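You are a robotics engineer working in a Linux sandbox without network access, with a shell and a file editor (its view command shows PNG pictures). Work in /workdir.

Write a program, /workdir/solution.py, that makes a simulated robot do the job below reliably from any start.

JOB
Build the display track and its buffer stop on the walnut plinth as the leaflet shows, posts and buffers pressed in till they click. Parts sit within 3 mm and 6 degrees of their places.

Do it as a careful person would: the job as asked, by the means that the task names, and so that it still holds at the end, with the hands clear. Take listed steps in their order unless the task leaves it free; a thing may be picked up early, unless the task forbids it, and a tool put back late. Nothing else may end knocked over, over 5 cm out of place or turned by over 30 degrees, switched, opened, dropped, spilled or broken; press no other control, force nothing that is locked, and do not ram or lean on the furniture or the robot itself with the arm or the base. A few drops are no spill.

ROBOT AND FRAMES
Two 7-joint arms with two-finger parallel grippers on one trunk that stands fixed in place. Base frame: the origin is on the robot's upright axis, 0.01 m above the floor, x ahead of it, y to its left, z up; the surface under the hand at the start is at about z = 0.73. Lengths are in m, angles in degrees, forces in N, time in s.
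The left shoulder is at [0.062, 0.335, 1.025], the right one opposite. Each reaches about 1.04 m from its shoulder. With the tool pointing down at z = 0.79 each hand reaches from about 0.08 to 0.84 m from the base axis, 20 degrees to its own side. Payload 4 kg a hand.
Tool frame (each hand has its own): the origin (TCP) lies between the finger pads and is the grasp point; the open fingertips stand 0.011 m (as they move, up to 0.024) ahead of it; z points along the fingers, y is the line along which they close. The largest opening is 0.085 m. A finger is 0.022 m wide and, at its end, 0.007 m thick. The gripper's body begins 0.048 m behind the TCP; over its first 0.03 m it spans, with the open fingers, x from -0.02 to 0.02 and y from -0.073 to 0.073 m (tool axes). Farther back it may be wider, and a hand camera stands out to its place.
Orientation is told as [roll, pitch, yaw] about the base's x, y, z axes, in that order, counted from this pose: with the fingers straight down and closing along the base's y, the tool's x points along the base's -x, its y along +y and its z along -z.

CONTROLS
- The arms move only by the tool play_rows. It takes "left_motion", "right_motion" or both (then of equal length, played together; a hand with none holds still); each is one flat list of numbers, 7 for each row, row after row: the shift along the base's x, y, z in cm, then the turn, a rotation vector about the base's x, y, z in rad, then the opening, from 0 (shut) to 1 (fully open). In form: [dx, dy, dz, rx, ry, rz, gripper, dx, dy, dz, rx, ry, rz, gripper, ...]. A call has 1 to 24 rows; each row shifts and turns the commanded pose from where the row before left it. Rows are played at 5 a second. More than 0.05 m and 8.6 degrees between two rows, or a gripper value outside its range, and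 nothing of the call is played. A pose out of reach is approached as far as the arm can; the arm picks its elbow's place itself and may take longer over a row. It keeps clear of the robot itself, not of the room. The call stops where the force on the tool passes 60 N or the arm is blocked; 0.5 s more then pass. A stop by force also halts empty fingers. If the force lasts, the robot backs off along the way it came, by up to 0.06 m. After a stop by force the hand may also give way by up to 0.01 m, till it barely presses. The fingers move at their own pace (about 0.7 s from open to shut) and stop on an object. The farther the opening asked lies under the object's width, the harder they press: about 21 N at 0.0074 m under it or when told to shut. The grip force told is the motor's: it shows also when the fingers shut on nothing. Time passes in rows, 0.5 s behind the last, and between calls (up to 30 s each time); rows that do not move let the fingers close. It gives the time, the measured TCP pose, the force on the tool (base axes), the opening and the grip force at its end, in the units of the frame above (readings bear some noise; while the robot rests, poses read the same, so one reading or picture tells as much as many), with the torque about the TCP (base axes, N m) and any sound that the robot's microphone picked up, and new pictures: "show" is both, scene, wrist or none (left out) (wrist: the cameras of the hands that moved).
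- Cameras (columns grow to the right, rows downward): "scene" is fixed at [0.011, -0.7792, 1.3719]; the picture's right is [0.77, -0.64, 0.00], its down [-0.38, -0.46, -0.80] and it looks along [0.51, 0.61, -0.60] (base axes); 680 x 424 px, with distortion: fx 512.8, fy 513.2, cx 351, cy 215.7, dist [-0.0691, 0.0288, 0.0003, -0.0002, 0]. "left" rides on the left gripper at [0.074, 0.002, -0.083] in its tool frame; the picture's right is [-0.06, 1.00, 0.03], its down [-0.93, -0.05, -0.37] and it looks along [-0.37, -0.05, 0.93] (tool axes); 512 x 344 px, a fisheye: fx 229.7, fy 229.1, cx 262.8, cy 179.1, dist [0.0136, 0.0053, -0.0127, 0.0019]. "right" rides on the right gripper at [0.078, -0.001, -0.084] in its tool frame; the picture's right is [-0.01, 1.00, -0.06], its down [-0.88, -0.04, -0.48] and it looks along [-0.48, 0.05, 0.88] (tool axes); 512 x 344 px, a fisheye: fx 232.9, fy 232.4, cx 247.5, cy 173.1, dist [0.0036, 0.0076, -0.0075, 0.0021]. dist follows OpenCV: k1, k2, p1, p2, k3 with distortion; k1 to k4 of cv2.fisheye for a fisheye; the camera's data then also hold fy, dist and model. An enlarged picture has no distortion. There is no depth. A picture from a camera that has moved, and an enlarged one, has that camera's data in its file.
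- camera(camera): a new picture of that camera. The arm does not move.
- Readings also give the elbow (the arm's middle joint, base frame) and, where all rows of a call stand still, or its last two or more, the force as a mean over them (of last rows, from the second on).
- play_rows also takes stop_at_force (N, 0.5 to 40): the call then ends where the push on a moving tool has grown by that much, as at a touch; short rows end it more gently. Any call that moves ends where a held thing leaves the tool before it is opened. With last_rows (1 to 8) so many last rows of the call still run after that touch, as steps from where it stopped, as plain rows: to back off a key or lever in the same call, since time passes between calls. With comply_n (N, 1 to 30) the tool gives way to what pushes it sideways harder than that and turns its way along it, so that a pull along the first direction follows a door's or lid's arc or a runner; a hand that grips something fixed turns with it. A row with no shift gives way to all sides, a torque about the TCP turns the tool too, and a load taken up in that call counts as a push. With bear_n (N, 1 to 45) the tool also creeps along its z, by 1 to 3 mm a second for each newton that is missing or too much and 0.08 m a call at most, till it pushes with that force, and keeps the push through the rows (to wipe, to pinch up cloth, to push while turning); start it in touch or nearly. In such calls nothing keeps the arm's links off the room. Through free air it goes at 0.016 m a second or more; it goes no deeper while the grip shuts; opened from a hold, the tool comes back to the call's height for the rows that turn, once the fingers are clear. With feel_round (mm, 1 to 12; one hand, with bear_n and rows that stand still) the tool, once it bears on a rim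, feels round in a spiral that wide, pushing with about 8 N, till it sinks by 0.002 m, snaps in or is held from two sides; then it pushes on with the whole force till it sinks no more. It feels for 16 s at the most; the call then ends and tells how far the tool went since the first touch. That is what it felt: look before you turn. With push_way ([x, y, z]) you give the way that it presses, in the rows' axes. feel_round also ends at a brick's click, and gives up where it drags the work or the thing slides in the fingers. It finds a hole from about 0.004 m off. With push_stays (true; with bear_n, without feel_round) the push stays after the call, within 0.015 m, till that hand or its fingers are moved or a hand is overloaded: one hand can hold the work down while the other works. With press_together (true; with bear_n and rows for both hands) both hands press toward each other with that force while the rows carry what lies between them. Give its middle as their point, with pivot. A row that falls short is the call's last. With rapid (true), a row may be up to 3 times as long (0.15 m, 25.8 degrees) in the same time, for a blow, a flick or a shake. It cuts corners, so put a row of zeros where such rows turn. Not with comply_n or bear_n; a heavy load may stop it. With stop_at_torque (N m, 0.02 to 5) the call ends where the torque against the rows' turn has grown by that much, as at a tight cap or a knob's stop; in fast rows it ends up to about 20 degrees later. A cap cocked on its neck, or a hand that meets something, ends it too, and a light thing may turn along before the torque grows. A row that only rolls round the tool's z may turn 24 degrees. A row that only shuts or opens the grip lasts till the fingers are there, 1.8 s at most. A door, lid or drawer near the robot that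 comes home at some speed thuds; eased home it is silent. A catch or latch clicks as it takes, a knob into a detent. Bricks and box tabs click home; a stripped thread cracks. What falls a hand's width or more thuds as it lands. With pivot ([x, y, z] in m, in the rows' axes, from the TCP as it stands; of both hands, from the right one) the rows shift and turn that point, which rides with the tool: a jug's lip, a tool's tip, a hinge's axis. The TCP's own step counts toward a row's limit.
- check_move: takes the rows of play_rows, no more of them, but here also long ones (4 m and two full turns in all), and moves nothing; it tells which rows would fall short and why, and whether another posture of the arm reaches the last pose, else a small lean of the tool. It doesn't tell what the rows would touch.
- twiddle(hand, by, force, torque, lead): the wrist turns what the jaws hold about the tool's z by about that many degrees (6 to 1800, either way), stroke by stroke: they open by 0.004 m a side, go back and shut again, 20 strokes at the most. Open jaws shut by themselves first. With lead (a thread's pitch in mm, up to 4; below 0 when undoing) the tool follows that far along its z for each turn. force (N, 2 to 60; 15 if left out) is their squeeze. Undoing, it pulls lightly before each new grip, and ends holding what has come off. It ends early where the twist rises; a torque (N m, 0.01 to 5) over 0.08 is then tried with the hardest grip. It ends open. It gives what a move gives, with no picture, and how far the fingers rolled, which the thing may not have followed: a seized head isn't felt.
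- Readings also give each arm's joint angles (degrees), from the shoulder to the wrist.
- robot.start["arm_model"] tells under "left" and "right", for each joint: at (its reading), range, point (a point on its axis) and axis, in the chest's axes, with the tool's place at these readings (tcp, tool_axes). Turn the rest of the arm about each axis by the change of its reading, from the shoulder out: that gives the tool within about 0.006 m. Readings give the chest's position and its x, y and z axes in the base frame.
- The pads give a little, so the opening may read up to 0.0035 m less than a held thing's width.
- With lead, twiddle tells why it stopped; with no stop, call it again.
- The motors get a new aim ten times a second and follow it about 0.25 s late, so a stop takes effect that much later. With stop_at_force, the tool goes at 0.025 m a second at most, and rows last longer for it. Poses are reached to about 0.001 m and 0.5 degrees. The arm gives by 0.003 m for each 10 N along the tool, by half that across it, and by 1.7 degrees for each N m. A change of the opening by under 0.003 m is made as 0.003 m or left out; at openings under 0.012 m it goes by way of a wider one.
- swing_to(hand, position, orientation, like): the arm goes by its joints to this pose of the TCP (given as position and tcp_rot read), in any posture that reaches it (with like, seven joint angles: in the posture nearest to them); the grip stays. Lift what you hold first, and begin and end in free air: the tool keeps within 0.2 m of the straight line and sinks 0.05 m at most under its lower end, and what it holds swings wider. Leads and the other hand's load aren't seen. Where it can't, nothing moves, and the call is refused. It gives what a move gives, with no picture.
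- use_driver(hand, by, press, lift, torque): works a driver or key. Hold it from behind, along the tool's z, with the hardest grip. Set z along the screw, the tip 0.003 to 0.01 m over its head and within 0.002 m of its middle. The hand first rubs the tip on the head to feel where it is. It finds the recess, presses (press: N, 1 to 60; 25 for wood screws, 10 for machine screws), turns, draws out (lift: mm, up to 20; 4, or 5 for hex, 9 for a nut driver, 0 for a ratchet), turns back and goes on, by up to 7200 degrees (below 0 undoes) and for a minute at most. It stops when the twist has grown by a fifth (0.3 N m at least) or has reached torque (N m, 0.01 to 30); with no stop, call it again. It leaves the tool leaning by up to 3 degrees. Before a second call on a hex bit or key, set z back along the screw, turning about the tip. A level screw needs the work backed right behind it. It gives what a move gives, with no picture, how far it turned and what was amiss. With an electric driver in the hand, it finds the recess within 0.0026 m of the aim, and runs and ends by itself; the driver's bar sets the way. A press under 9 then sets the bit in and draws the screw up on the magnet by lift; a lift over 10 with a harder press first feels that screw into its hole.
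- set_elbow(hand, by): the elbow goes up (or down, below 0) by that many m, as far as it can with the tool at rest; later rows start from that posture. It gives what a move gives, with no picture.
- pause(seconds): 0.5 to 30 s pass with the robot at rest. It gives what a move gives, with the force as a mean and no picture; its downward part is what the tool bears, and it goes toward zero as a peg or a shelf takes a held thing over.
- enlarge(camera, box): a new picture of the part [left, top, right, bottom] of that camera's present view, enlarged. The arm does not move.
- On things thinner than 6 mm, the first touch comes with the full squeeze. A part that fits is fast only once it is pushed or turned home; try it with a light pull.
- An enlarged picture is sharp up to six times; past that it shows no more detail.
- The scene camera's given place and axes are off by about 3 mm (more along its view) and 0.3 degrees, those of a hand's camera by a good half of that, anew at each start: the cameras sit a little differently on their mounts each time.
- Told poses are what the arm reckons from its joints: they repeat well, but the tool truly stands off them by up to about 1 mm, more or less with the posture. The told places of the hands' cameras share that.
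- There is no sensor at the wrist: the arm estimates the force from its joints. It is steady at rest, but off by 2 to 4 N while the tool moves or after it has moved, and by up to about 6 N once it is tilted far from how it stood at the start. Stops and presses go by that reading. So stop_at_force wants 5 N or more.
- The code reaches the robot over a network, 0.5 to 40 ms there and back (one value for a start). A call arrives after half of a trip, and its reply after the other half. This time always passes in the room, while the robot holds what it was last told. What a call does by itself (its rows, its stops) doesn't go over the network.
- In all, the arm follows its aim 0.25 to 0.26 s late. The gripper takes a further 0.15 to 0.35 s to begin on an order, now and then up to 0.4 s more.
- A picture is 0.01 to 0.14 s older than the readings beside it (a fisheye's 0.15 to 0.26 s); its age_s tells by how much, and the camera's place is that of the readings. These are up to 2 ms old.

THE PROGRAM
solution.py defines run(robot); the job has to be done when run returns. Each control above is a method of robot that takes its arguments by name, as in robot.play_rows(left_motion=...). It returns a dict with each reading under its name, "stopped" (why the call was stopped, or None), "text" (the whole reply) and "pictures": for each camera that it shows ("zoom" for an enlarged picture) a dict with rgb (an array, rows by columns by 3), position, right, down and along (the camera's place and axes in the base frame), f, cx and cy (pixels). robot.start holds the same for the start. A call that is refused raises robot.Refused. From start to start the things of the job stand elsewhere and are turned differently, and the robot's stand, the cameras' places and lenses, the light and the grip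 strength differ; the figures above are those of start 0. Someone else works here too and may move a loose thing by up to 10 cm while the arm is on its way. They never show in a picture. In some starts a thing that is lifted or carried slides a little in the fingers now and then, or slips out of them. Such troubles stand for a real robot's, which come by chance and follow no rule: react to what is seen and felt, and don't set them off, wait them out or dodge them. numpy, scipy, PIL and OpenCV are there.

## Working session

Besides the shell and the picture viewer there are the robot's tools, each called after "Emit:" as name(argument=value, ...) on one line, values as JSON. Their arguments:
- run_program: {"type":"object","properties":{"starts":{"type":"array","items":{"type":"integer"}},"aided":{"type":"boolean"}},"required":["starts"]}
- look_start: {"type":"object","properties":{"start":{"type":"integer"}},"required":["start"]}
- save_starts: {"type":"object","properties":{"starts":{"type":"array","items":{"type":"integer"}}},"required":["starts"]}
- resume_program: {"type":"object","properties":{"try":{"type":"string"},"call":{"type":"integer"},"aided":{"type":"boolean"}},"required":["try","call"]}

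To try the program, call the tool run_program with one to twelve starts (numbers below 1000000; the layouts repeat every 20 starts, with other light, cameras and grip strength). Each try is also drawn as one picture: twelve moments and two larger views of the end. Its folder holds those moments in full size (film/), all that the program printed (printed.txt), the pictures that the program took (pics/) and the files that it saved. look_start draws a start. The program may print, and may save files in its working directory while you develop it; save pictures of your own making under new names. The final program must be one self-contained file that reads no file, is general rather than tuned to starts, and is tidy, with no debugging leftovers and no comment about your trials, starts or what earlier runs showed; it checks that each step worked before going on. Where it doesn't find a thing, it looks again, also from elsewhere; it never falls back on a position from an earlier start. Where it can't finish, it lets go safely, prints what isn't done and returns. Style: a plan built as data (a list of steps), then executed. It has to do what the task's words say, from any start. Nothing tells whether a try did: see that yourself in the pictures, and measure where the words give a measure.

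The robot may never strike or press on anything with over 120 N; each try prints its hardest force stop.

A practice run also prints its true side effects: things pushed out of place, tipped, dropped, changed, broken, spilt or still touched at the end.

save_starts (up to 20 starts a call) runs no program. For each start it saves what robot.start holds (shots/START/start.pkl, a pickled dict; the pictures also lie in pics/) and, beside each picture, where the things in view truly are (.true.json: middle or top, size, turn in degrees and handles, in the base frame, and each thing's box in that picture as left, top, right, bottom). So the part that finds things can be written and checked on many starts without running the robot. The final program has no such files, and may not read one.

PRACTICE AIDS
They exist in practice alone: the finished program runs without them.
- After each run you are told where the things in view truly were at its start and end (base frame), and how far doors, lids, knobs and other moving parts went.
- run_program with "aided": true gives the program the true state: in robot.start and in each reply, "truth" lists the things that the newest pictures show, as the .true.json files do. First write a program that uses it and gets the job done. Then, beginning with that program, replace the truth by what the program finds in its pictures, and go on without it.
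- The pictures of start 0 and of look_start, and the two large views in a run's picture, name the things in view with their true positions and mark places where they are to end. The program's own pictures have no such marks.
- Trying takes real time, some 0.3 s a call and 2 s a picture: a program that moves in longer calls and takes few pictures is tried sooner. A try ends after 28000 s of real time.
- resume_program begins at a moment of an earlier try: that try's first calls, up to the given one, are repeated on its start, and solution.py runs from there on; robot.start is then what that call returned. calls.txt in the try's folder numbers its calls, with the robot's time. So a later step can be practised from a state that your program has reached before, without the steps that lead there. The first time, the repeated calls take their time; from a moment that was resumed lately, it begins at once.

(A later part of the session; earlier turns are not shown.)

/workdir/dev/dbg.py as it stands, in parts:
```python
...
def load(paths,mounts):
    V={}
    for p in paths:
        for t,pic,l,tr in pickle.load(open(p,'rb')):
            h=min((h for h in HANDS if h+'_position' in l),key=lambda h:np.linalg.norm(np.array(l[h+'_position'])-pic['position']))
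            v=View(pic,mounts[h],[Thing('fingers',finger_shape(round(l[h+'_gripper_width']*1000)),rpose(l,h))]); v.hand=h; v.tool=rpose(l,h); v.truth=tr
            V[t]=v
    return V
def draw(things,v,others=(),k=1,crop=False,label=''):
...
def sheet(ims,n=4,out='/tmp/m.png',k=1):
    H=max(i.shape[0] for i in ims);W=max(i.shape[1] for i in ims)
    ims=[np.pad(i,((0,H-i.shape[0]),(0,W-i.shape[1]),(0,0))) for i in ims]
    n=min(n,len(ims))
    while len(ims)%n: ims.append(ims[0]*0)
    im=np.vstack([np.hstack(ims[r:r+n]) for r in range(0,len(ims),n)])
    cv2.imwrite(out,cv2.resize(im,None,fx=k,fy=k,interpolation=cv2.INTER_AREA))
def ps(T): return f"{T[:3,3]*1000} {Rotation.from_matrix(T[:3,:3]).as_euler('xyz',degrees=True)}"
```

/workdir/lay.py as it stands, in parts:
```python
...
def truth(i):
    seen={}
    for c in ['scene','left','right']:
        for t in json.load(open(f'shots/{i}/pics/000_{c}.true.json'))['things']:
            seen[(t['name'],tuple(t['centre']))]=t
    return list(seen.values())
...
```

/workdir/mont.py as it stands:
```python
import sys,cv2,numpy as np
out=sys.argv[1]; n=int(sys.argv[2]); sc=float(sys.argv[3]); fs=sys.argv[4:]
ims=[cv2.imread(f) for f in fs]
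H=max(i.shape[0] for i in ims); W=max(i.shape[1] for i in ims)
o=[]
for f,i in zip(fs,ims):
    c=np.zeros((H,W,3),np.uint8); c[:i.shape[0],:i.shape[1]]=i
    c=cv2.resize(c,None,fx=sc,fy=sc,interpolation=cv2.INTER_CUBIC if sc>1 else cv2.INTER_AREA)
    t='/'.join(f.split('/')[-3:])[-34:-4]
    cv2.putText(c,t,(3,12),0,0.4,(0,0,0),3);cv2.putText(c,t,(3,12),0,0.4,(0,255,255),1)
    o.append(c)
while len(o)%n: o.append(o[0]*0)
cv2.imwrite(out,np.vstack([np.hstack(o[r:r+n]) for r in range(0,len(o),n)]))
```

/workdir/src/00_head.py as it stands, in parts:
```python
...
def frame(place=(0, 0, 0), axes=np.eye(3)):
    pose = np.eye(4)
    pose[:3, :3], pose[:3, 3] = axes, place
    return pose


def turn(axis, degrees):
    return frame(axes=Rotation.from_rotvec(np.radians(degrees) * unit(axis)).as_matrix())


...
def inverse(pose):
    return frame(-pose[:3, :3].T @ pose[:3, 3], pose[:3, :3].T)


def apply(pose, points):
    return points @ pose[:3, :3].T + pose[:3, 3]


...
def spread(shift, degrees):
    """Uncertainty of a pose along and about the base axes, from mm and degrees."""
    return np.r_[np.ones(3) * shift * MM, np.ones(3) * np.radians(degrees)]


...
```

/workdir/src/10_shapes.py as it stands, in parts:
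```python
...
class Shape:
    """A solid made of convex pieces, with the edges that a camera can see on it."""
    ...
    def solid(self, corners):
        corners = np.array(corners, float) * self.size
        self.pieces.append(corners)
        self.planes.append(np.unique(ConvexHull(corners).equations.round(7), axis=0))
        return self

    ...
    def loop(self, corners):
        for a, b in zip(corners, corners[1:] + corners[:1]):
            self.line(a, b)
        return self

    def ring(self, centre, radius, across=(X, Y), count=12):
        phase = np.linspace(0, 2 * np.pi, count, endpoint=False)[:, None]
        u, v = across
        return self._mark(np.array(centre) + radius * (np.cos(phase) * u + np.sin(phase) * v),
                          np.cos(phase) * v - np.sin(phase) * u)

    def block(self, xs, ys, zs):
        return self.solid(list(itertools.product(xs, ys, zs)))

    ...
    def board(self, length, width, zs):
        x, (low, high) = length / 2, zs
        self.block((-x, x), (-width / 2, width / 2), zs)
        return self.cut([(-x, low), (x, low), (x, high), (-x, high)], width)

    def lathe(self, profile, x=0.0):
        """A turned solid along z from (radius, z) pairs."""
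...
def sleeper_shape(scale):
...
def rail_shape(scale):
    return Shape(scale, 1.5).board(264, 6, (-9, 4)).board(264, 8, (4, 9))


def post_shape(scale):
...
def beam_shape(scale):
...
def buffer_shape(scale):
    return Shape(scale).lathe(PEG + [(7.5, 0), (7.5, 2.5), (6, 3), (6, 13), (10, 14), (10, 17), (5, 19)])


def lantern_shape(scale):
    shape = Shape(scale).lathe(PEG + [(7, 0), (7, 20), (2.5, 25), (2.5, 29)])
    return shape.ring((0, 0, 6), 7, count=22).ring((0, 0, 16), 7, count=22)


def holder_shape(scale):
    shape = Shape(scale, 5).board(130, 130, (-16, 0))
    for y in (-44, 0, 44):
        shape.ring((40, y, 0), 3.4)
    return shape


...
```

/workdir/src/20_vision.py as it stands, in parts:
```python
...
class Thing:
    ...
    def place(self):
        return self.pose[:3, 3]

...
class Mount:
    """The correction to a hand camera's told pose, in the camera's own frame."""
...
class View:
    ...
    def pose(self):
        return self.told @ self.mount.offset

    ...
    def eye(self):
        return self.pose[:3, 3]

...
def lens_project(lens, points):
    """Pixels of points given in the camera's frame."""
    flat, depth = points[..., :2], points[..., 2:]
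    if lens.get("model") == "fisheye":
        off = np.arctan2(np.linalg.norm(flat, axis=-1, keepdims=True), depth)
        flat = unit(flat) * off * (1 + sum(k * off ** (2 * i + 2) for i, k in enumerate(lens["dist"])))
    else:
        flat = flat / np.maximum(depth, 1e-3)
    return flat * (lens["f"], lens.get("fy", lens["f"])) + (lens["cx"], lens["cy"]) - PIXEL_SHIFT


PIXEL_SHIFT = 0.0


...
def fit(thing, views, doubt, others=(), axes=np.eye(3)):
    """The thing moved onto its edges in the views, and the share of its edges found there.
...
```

View /tmp/m.png

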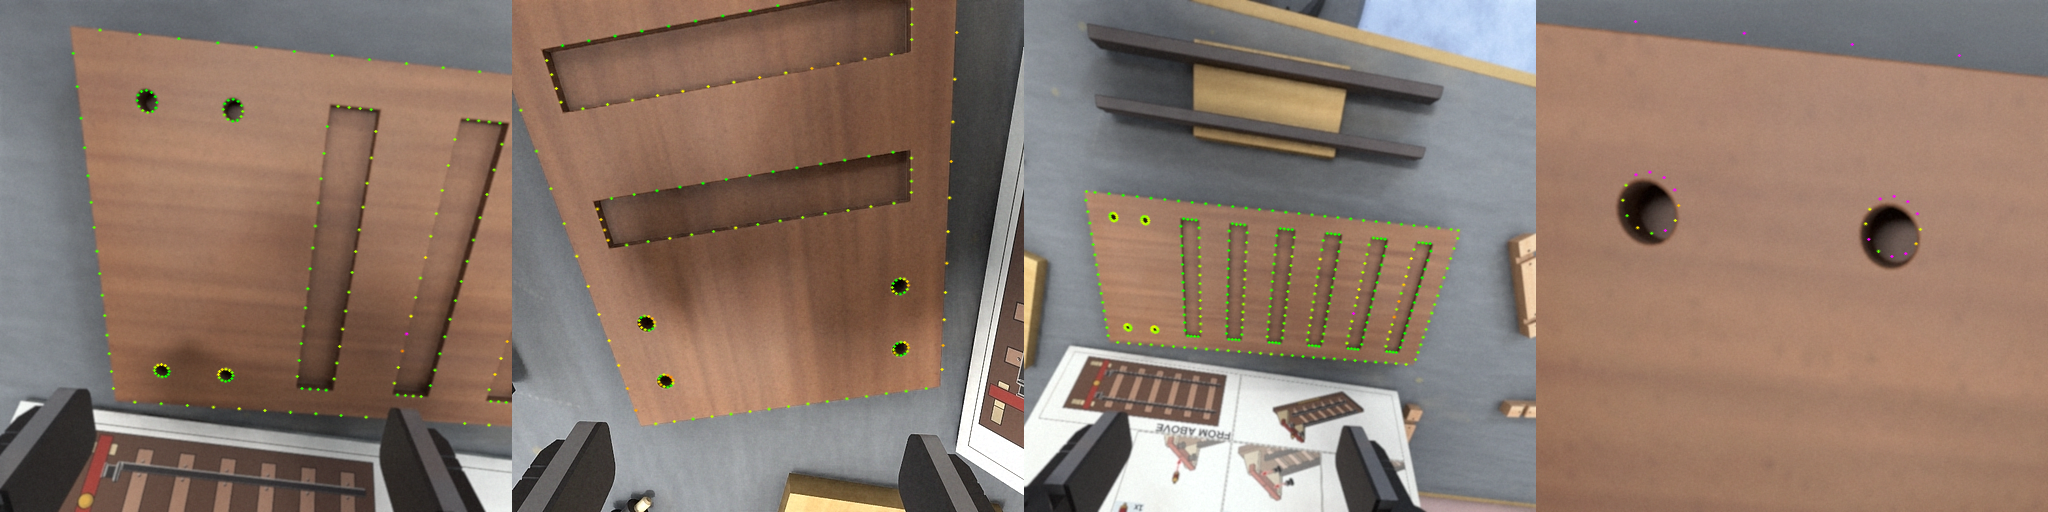

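```bash
cd /workdir && python3 - <<'E'
s=open('src/20_vision.py').read()
s=s.replace(' - PIXEL_SHIFT\n\n\nPIXEL_SHIFT = 0.0\n',' - 0.5\n')
open('src/20_vision.py','w').write(s)
E
cat > /tmp/a.py <<'E'
exec(open('dev/dbg.py').read())
s,PL,off=pickle.load(open('/tmp/cal3.pkl','rb'))
M={h:Mount(off[h],1*MM) for h in HANDS}
V=load(['runs/004_start3/log.pkl'],M)
ims=[]
def go(t,names,d):
    for n in names:
        t0=time.time(); f,sc=fit(t,[V[n]],d); print(n,round(sc,2),ps(f.pose),round(time.time()-t0,2)); ims.append(draw([f],V[n],crop=True,k=2,label=n))
go(Thing('s',sleeper_shape(s),frame([.527,.382,.742])@turn(Z,40)),['sl_b'],spread(2,1))
go(Thing('s',beam_shape(s),frame([.454,-.252,.741])@turn(Z,134)@turn(X,90)),['beam_b','beam_d'],spread(2,1))
go(Thing('s',post_shape(s),frame([.631,-.16,.7495])@turn(Z,76)),['post_a','post_b','post_c'],spread(2,1))
go(Thing('s',lantern_shape(s),frame([.705,-.296,.742])),['lan_a','lan_b'],spread(2,.5))
best=max((fit(Thing('b',buffer_shape(s),frame([.512,-.135,.742])@turn(Z,a)@turn(Y,79)@frame([0,0,-.0055])),[V['buf_b']],spread(2,[2,2,8])) for a in range(0,360,20)),key=lambda a:a[1])
go(best[0],['buf_a','buf_b','buf_c'],spread(1,2))
go(Thing('s',rail_shape(s),frame([.419,.079,.749])@turn(Z,-85)),['rail_a'],spread(2,.3))
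sheet(ims)
f,sc=fit(Thing('s',holder_shape(s),frame([.652,-.194,.750])@turn(Z,-104)),[V['post_b']],spread(2,1)); print(sc,ps(f.pose))
for c in ([.631,-.16,.7495],[.686,-.173,.7495]):
    g,_=fit(Thing('s',post_shape(s),frame(c)@turn(Z,76)),[V['post_b']],spread(2,1)); print(ps(inverse(f.pose)@g.pose))
v=V['post_b']
for u in ([69,167],[82,297],[92,404]):
    d=v.pose[:3,:3]@np.r_[(np.array(u)+.5-[v.picture['cx'],v.picture['cy']])/v.picture['f'],1]; print(apply(inverse(f.pose),v.eye+d*(f.place[2]-v.eye[2])/d[2])*1000/s)
E
python3 /tmp/a.py
```

```text
sl_b 0.81 [526.83 382.1  742.22] [-0.3  -0.24 39.9 ] 0.03
beam_b 0.76 [ 453.6  -251.44  740.27] [ 89.6    0.17 134.1 ] 0.02
beam_d 0.83 [ 455.39 -252.31  740.23] [ 89.66   0.05 134.11] 0.02
post_a 0.49 [ 632.   -160.06  748.95] [-0.68  0.35 76.08] 0.02
post_b 0.58 [ 632.27 -159.12  749.88] [-0.28  0.28 76.17] 0.02
post_c 0.63 [ 630.88 -159.35  748.91] [-0.35 -0.3  76.48] 0.02
lan_a 0.76 [ 705.42 -296.51  741.53] [-0.16 -0.18  0.  ] 0.02
lan_b 0.75 [ 704.95 -295.37  742.43] [-0.03 -0.16 -0.  ] 0.02
buf_a 0.51 [ 515.78 -130.64  740.49] [  -0.04   79.42 -138.89] 0.02
buf_b 0.61 [ 516.28 -130.38  740.76] [  -0.12   79.71 -138.9 ] 0.02
buf_c 0.6 [ 516.21 -131.25  740.26] [  -0.73   78.14 -138.84] 0.02
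rail_a 0.63 [418.09  79.94 746.37] [  0.07   0.06 -84.85] 0.02
0.6270218926119795 [ 652.9  -192.59  752.47] [   0.37   -0.09 -103.46]
[-27.76 -27.87  -2.37] [  0.09   0.2  179.63]
[-28.    29.47  -2.37] [ -0.03  -0.07 179.61]
[ 41.86 -50.04   0.26]
[41.87  0.02 -0.06]
[42.19 50.49 -0.39]
```

View /tmp/m.png

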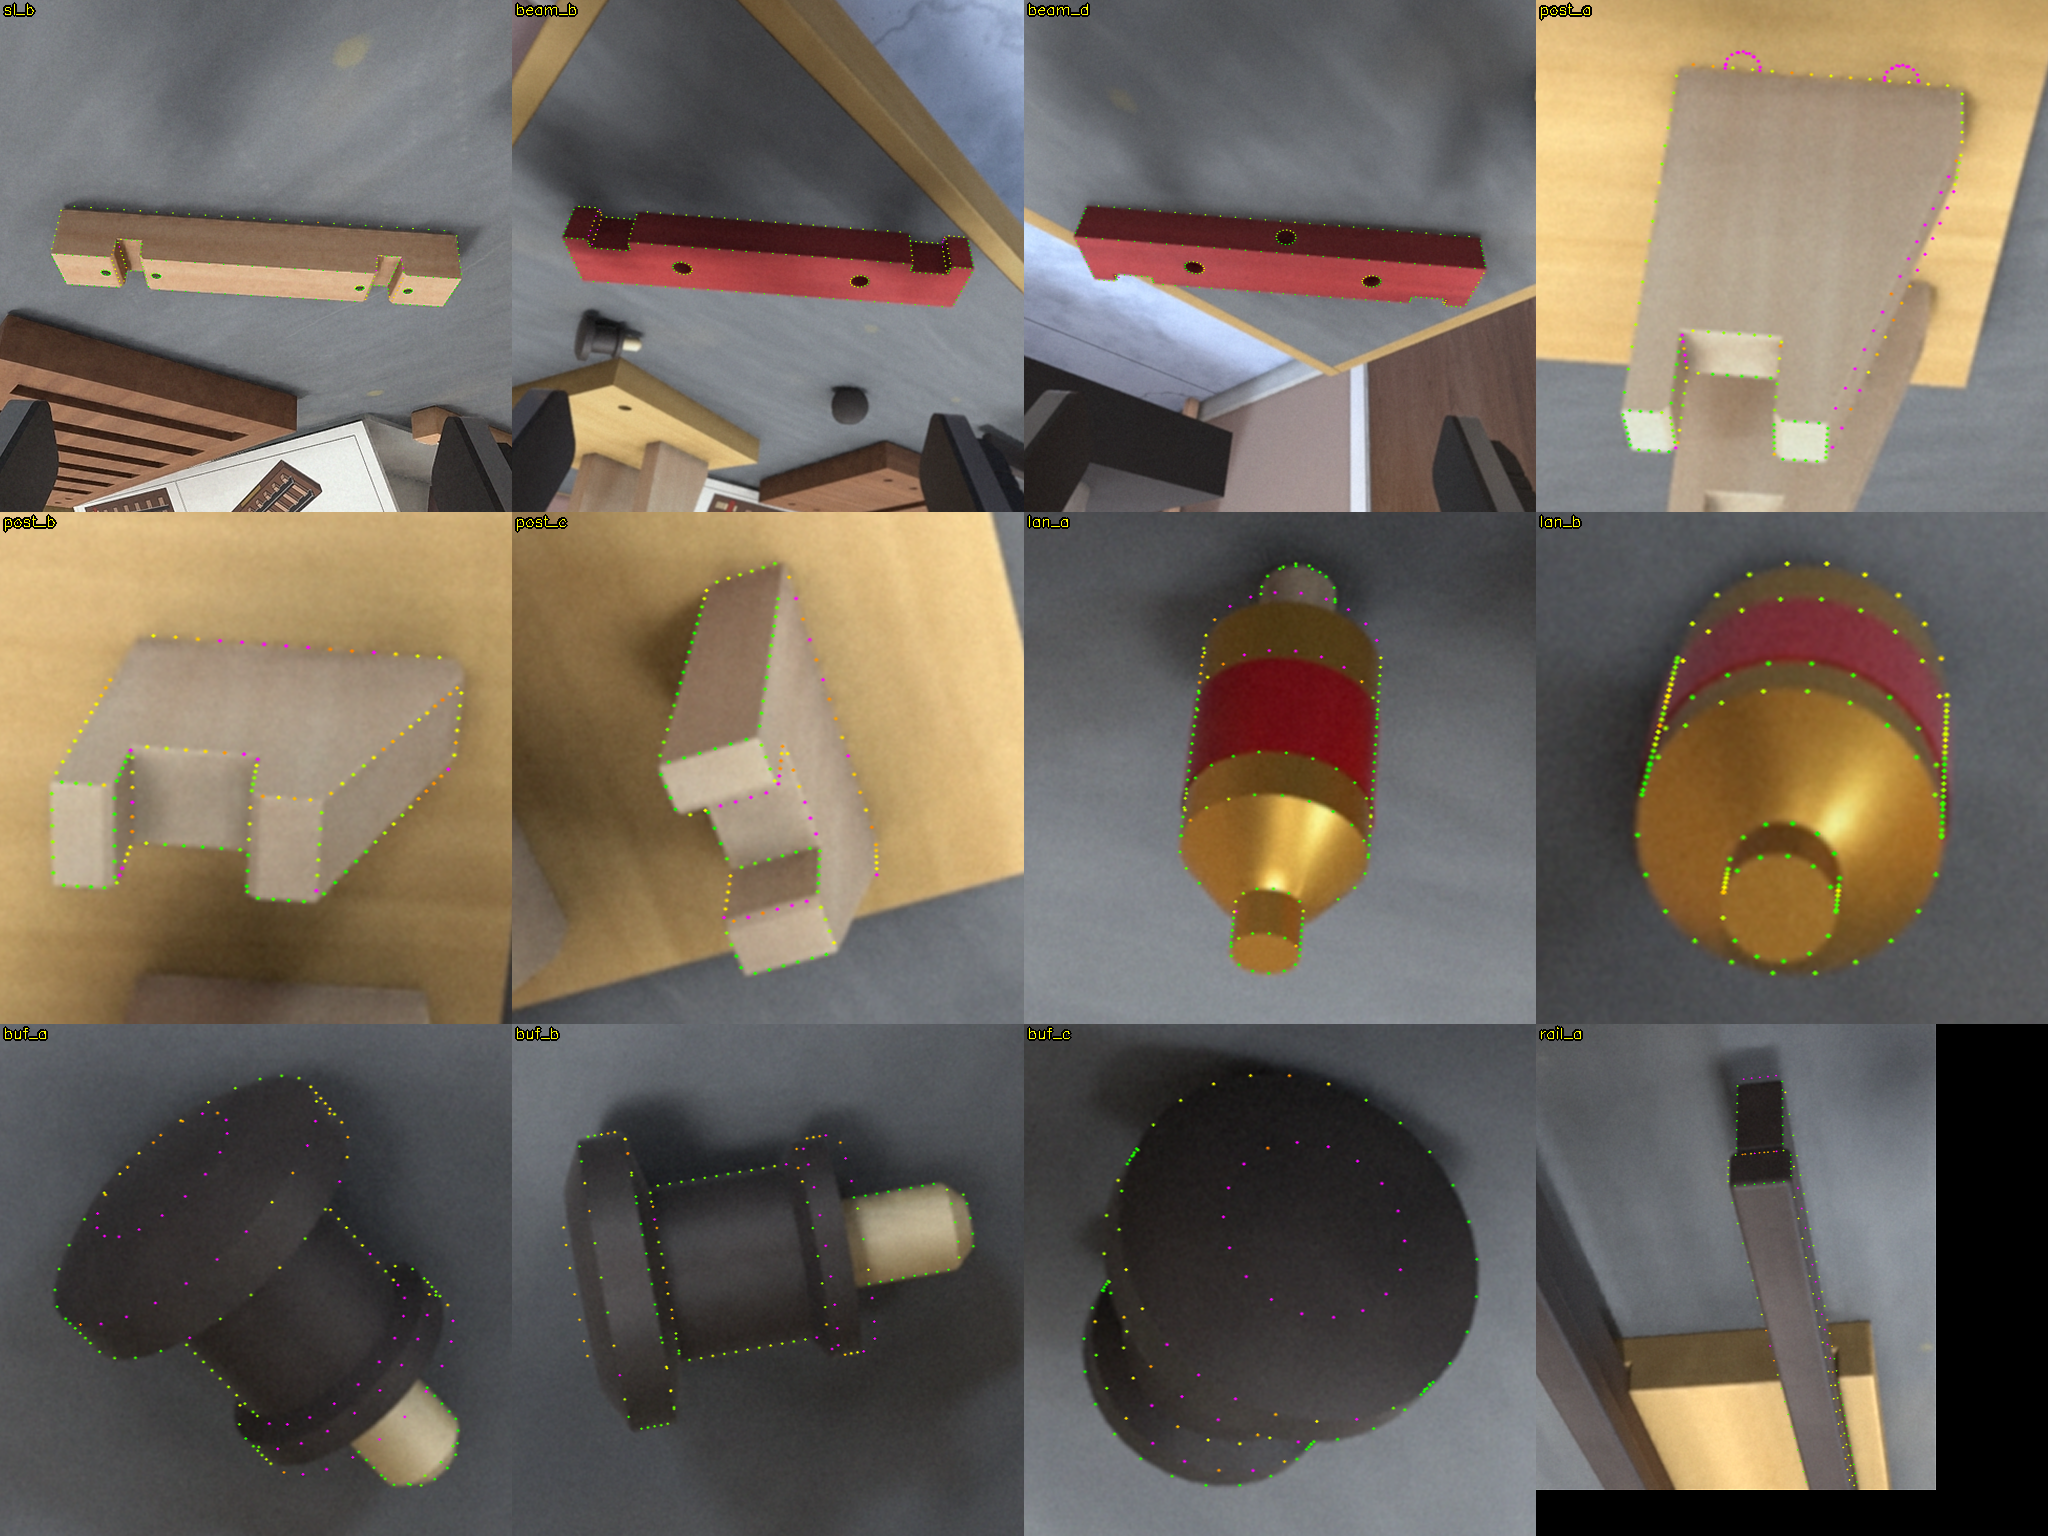

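```bash
cd /workdir && cat > /tmp/a.py <<'E'
exec(open('dev/dbg.py').read())
s,PL,off=pickle.load(open('/tmp/cal3.pkl','rb'))
M={h:Mount(off[h],1*MM) for h in HANDS}
V=load(['runs/004_start3/log.pkl','runs/005_start3/log.pkl'],M)
def opt(make,x,pose,names,d):
    x=np.array(x,float); poses={n:fit(Thing('',make(x),pose),[V[n]],d)[0].pose for n in names}
    def sc(x):
        sh=make(x); return np.mean([fit(Thing('',sh,poses[n]),[V[n]],spread(.4,.3))[1] for n in names])
    b=sc(x); b0=b
    for st in (.5,.25,.1):
        for i in range(len(x)):
            for sg in (1,-1):
                while True:
                    y=x.copy(); y[i]+=sg*st
                    try: c=sc(y)
                    except Exception: break
                    if c>b+.001: x,b=y,c
                    else: break
        poses={n:fit(Thing('',make(x),poses[n]),[V[n]],spread(.5,.5))[0].pose for n in names}
    print(x,b0,b,ps(poses[names[0]]))
opt(lambda x:Shape(s).lathe([(x[0],-9),(3,x[1]),(3,x[2]),(x[3],x[2]),(x[3],x[4]),(x[5],x[6]),(x[5],x[7]),(10,x[8]),(10,x[9]),(x[10],x[11])]),[2.1,-7.8,0,7.5,2,6,3,12,13,16,6,17.5],frame([.5156,-.1310,.7409])@turn(Z,-138.9)@turn(Y,79.5),['buf_a','buf_b','buf_c'],spread(1,2))
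opt(lambda x:Shape(s).lathe([(2.1,-9),(3,-7.8),(3,x[0]),(x[1],x[0]),(x[1],x[2]),(x[3],x[4]),(x[3],x[5])]).ring((0,0,x[6]),7,count=22).ring((0,0,x[7]),7,count=22),[0,7,19,2.5,24,28,6,15],frame([.705,-.296,.743]),['lan_a','lan_b'],spread(2,.5))
def post(p):
    shape = Shape(s); H,N,K,T,a,c=p
    for outline in ([(-24, 0), (24, 0), (24, K), (T+3, N), (-24, N)],[(-24, 0), (-10-a-c, 0), (-10-a-c, H), (-24, H)],[(-10+a+c, 14), (24, K), (T, H), (-10+a+c, H)]):
        shape.solid([(x, y, z) for x, z in outline for y in (-6, 6)])
    return shape.cut([(-24, 0), (24, 0), (24, K), (T, H), (-10+a+c, H), (-10+a, N),(-10-a, N), (-10-a-c, H), (-24, H)], 12)
opt(post,[66,52,12,5,7.3,.3],frame([.631,-.16,.750])@turn(Z,76),['post_a','post_b','post_c'],spread(2,1))
def sl(p):
    shape = Shape(s).block((-56, 56), (-8, 8), (-8, p[0]))
    for xs in ((-56, -40.5), (-31.5, 31.5), (40.5, 56)): shape.block(xs, (-8, 8), (-8, 8))
    half = [(56, -8), (56, 8), (36+p[1], 8), (36+p[2], p[0]), (36-p[2], p[0]), (36-p[1], 8)]
    shape.cut(half + [(-x, z) for x, z in half[::-1]], 16)
    for x in (-43, -29, 29, 43): shape.ring((x, 0, p[4]), p[3], count=10)
    return shape
opt(sl,[2,4,3.3,1.3,8],frame([.527,.382,.742])@turn(Z,40),['sl_a','sl_b'],spread(2,1))
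def pl(p):
    shape = Shape(s, 6).board(340, 140, (-20, 0))
    for x in POCKETS: shape.loop([(x + a * p[0], b * p[1], 0) for a, b in ((-1, -1), (1, -1), (1, 1), (-1, 1))])
    for x, y in itertools.product((p[2], p[3]), (-p[4], p[4])): shape.ring((x, y, 0), p[5])
    return shape
opt(pl,[8.3,56.3,120,148,52,3.2],PL,['cal_left0','cal_left3','cal_left2','cal_right2'],spread(1,.3))
opt(lambda p:Shape(s,.3).board(264,p[0],(p[1],p[2])).board(264,p[3],(p[2],9)),[6,-9,4,8],frame([.418,.0799,.748])@turn(Z,-84.85),['rail_a'],spread(2,.3))
sheet([cv2.resize(V['cal_left3'].picture['rgb'][:256,256:,::-1],None,fx=3,fy=3),cv2.resize(cv2.imread('runs/002_start3/z4.png')[150:420,200:600],None,fx=3,fy=3,interpolation=cv2.INTER_CUBIC)])
E
time python3 /tmp/a.py
```

```text
[ 2.   -7.8  -0.1   7.5   2.    5.9   3.   12.   13.   16.    7.25 17.5 ] 0.6272643542273567 0.6388791207317742 [ 515.15 -131.3   740.48] [  -0.13   79.61 -138.9 ]
[ 0.    7.   19.    2.5  24.25 28.    5.75 15.  ] 0.7933647196344944 0.8012886628711842 [ 705.33 -296.56  742.66] [-0.17 -0.43  0.  ]
[65.9  52.   11.15  5.15  7.55 -0.2 ] 0.5972860514576593 0.6292393404042134 [ 631.23 -159.78  750.  ] [-0.01  0.28 76.27]
[1.85 4.25 3.3  1.15 8.25] 0.7734287332017249 0.8136567324291675 [527.15 381.86 741.28] [-1.59 -0.42 39.74]
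[  8.45  56.3  120.   148.1   52.     3.1 ] 0.8809864626443107 0.9120031093664298 [582.29 114.78 753.6 ] [  0.25  -0.02 -83.08]
[ 6.   -8.4   3.25  8.5 ] 0.6778132833824507 0.7691536904114044 [417.74  82.46 744.75] [  1.21   0.24 -84.68]
real	0m16.222s
user	0m15.387s
sys	0m0.434s
```

View /tmp/m.png

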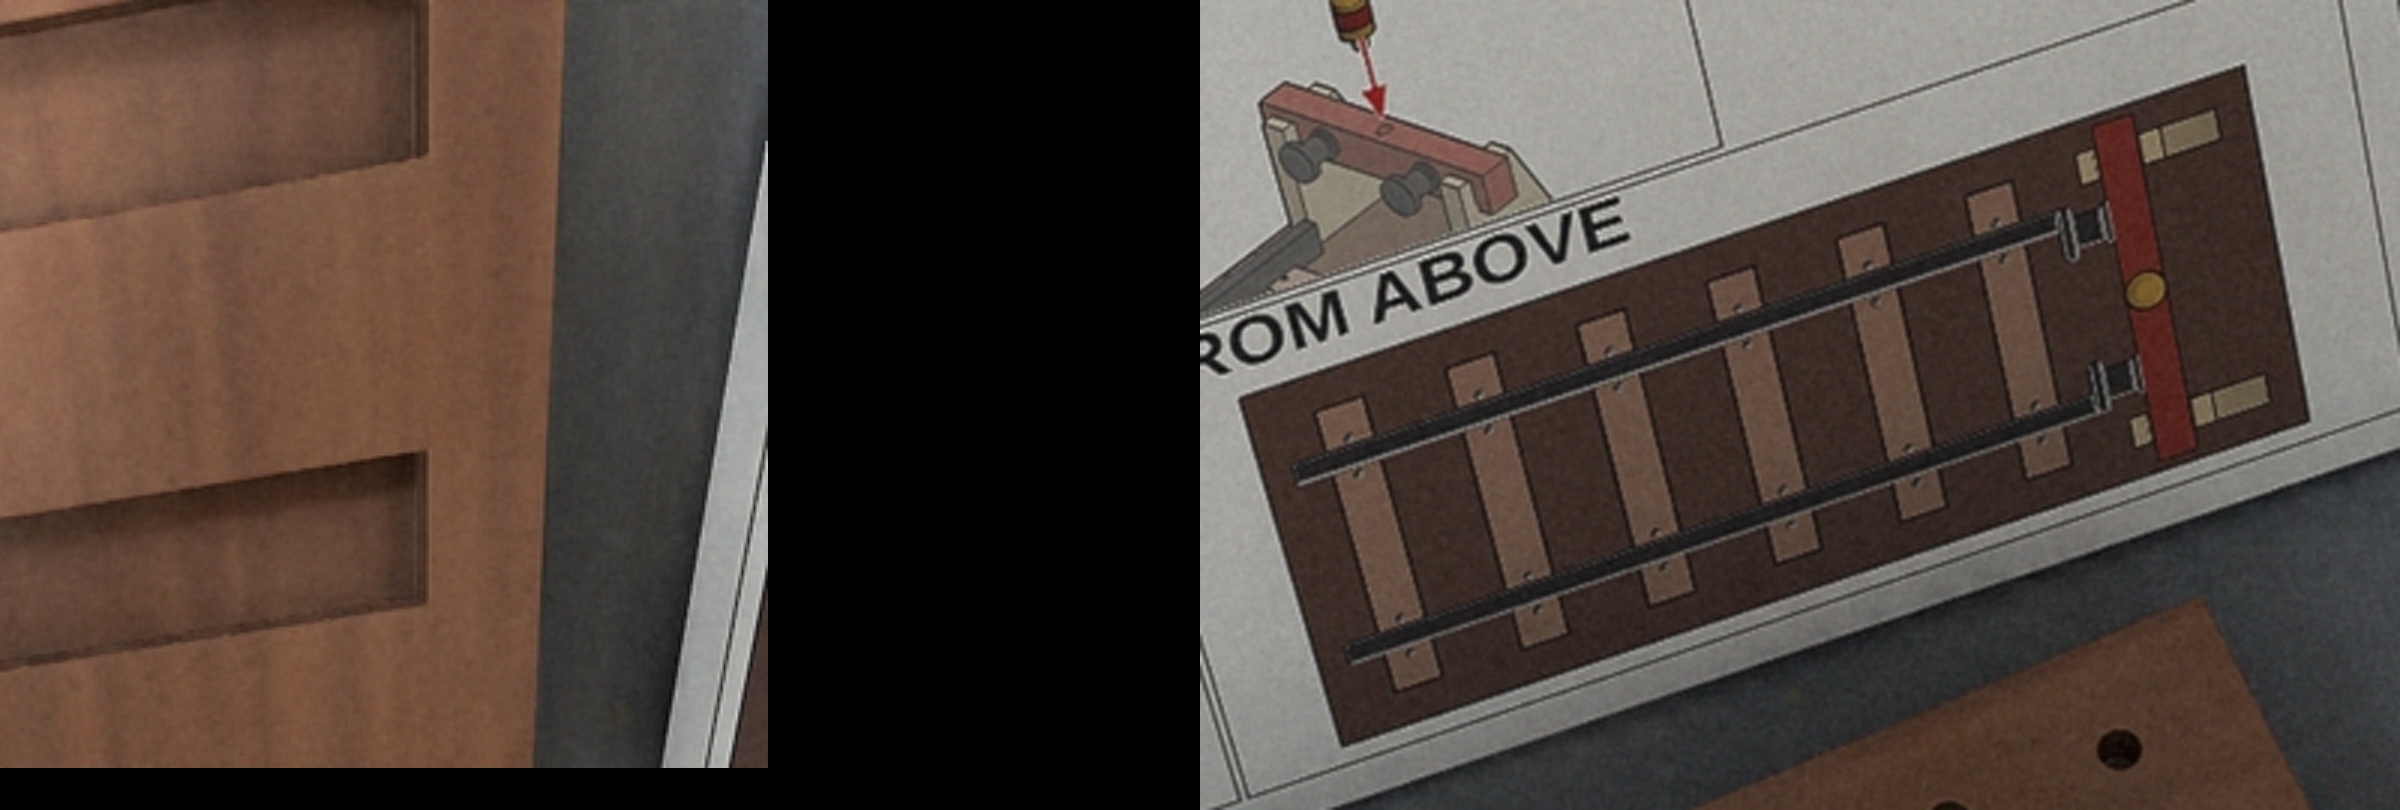

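```bash
cd /workdir && cat > /tmp/a.py <<'E'
import cv2,numpy as np,json
np.set_printoptions(precision=1,suppress=True)
H=cv2.getPerspectiveTransform(np.float32([(1240,399),(2245,66),(2309,420),(1342,746)]),np.float32([(-170,70),(170,70),(170,-70),(-170,-70)]))
print(cv2.perspectiveTransform(np.float32([[(1296,474),(1349,654),(1339,404),(1417,685),(1989,189),(2146,290),(2217,124),(2080,170)]]),H))
# leaflet board from scene zoom of start 3
c=json.load(open('runs/002_start3/pics/001_zoom.json')); A=np.array([c['right'],c['down'],c['along']]).T; o=np.array(c['position'])
ray=lambda u:A@np.r_[(np.array(u)-[c['cx'],c['cy']])/c['f'],1]
bl,br=[o+ray(u)*(.738-o[2])/ray(u)[2] for u in((208,415),(583,288))]
u=(br-bl)/np.linalg.norm(br-bl); n=np.cross([0,0,1],u); print(bl*1e3,br*1e3,np.linalg.norm(br-bl))
for p,b in(((88,158),bl),((539,20),br)):
    d=ray(p); q=o+d*(.734+.258-o[2])/d[2]; print(np.array([(q-b)@u,(q-b)@n,q[2]-b[2]])*1e3)
from lay import truth
import os
for i in os.listdir('shots'):
    T=truth(i); pl=[t for t in T if 'plinth' in t['name']][0]
    for t in T:
        if 'leaflet' in t['name']: print(i,t['centre'],t['size'],t['yaw'],pl['centre'],pl['size'][0],pl['yaw'])
E
PYTHONPATH=. python3 /tmp/a.py; python3 mont.py /tmp/m.png 3 1 shots/{12,16,8}/pics/000_scene.png
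```

```text
Traceback (most recent call last):
  File "/tmp/a.py", line 1, in <module>
    import cv2,numpy as np,json
ModuleNotFoundError: No module named 'cv2'
```

View /tmp/m.png

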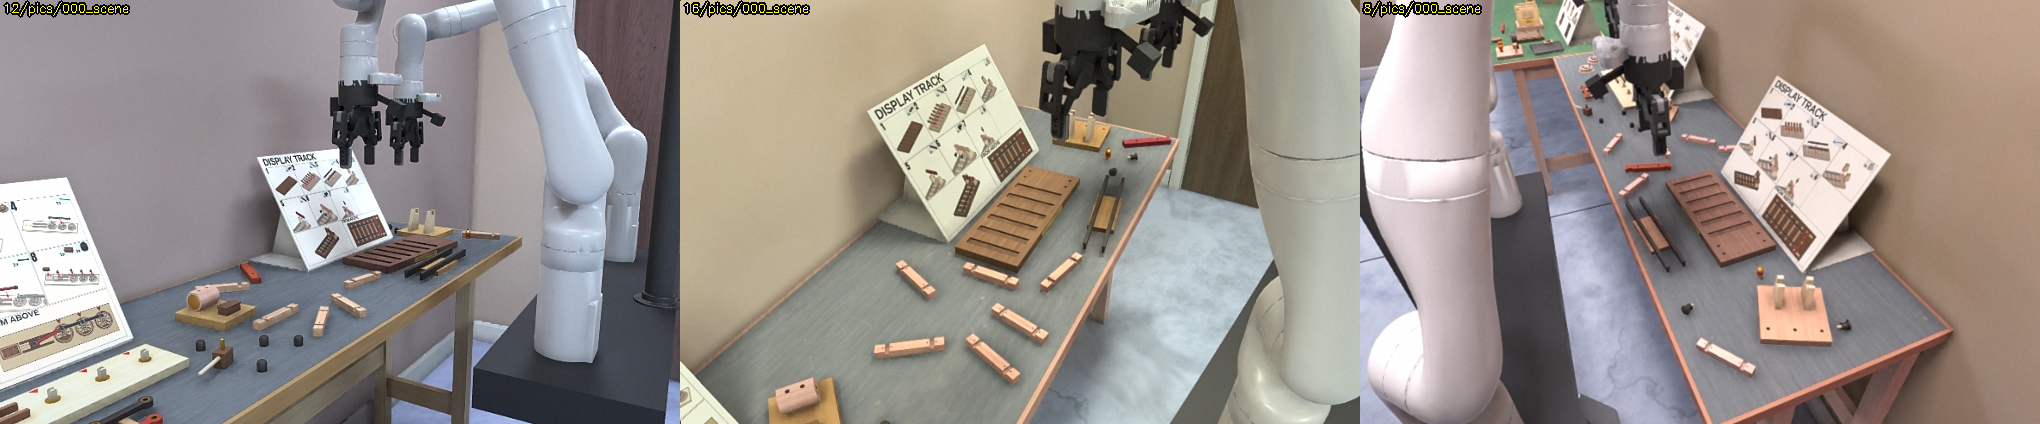

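```bash
cd /workdir && python3 - < /tmp/a.py
```

```text
[[[-159.6   36.6]
  [-159.4  -36.1]
  [-140.2   56.5]
  [-140.8  -56.4]
  [  79.8   56.3]
  [ 124.     0.1]
  [ 157.5   52.4]
  [ 110.3   52.2]]]
[688.4 301.1 738. ] [705.2 -95.6 738. ] 0.3970963134868306
[  1.1 136.7 254. ]
[ -1.2 135.  254. ]
9 [0.731, -0.089, 0.869] [0.411, 0.188, 0.26] -90.0 [0.54, -0.111, 0.749] 0.344 -89.0
25 [0.734, 0.187, 0.869] [0.414, 0.19, 0.261] -78.0 [0.544, 0.127, 0.748] 0.324 -76.0
13 [0.663, -0.127, 0.864] [0.414, 0.19, 0.261] -93.0 [0.464, -0.107, 0.743] 0.339 -88.0
60 [0.705, -0.13, 0.854] [0.393, 0.18, 0.248] -92.0 [0.501, -0.116, 0.741] 0.359 -98.0
54321 [0.648, 0.074, 0.866] [0.418, 0.192, 0.264] -79.0 [0.439, 0.038, 0.744] 0.326 -78.0
12 [0.736, -0.015, 0.873] [0.403, 0.185, 0.255] -92.0 [0.528, -0.056, 0.755] 0.323 -98.0
```

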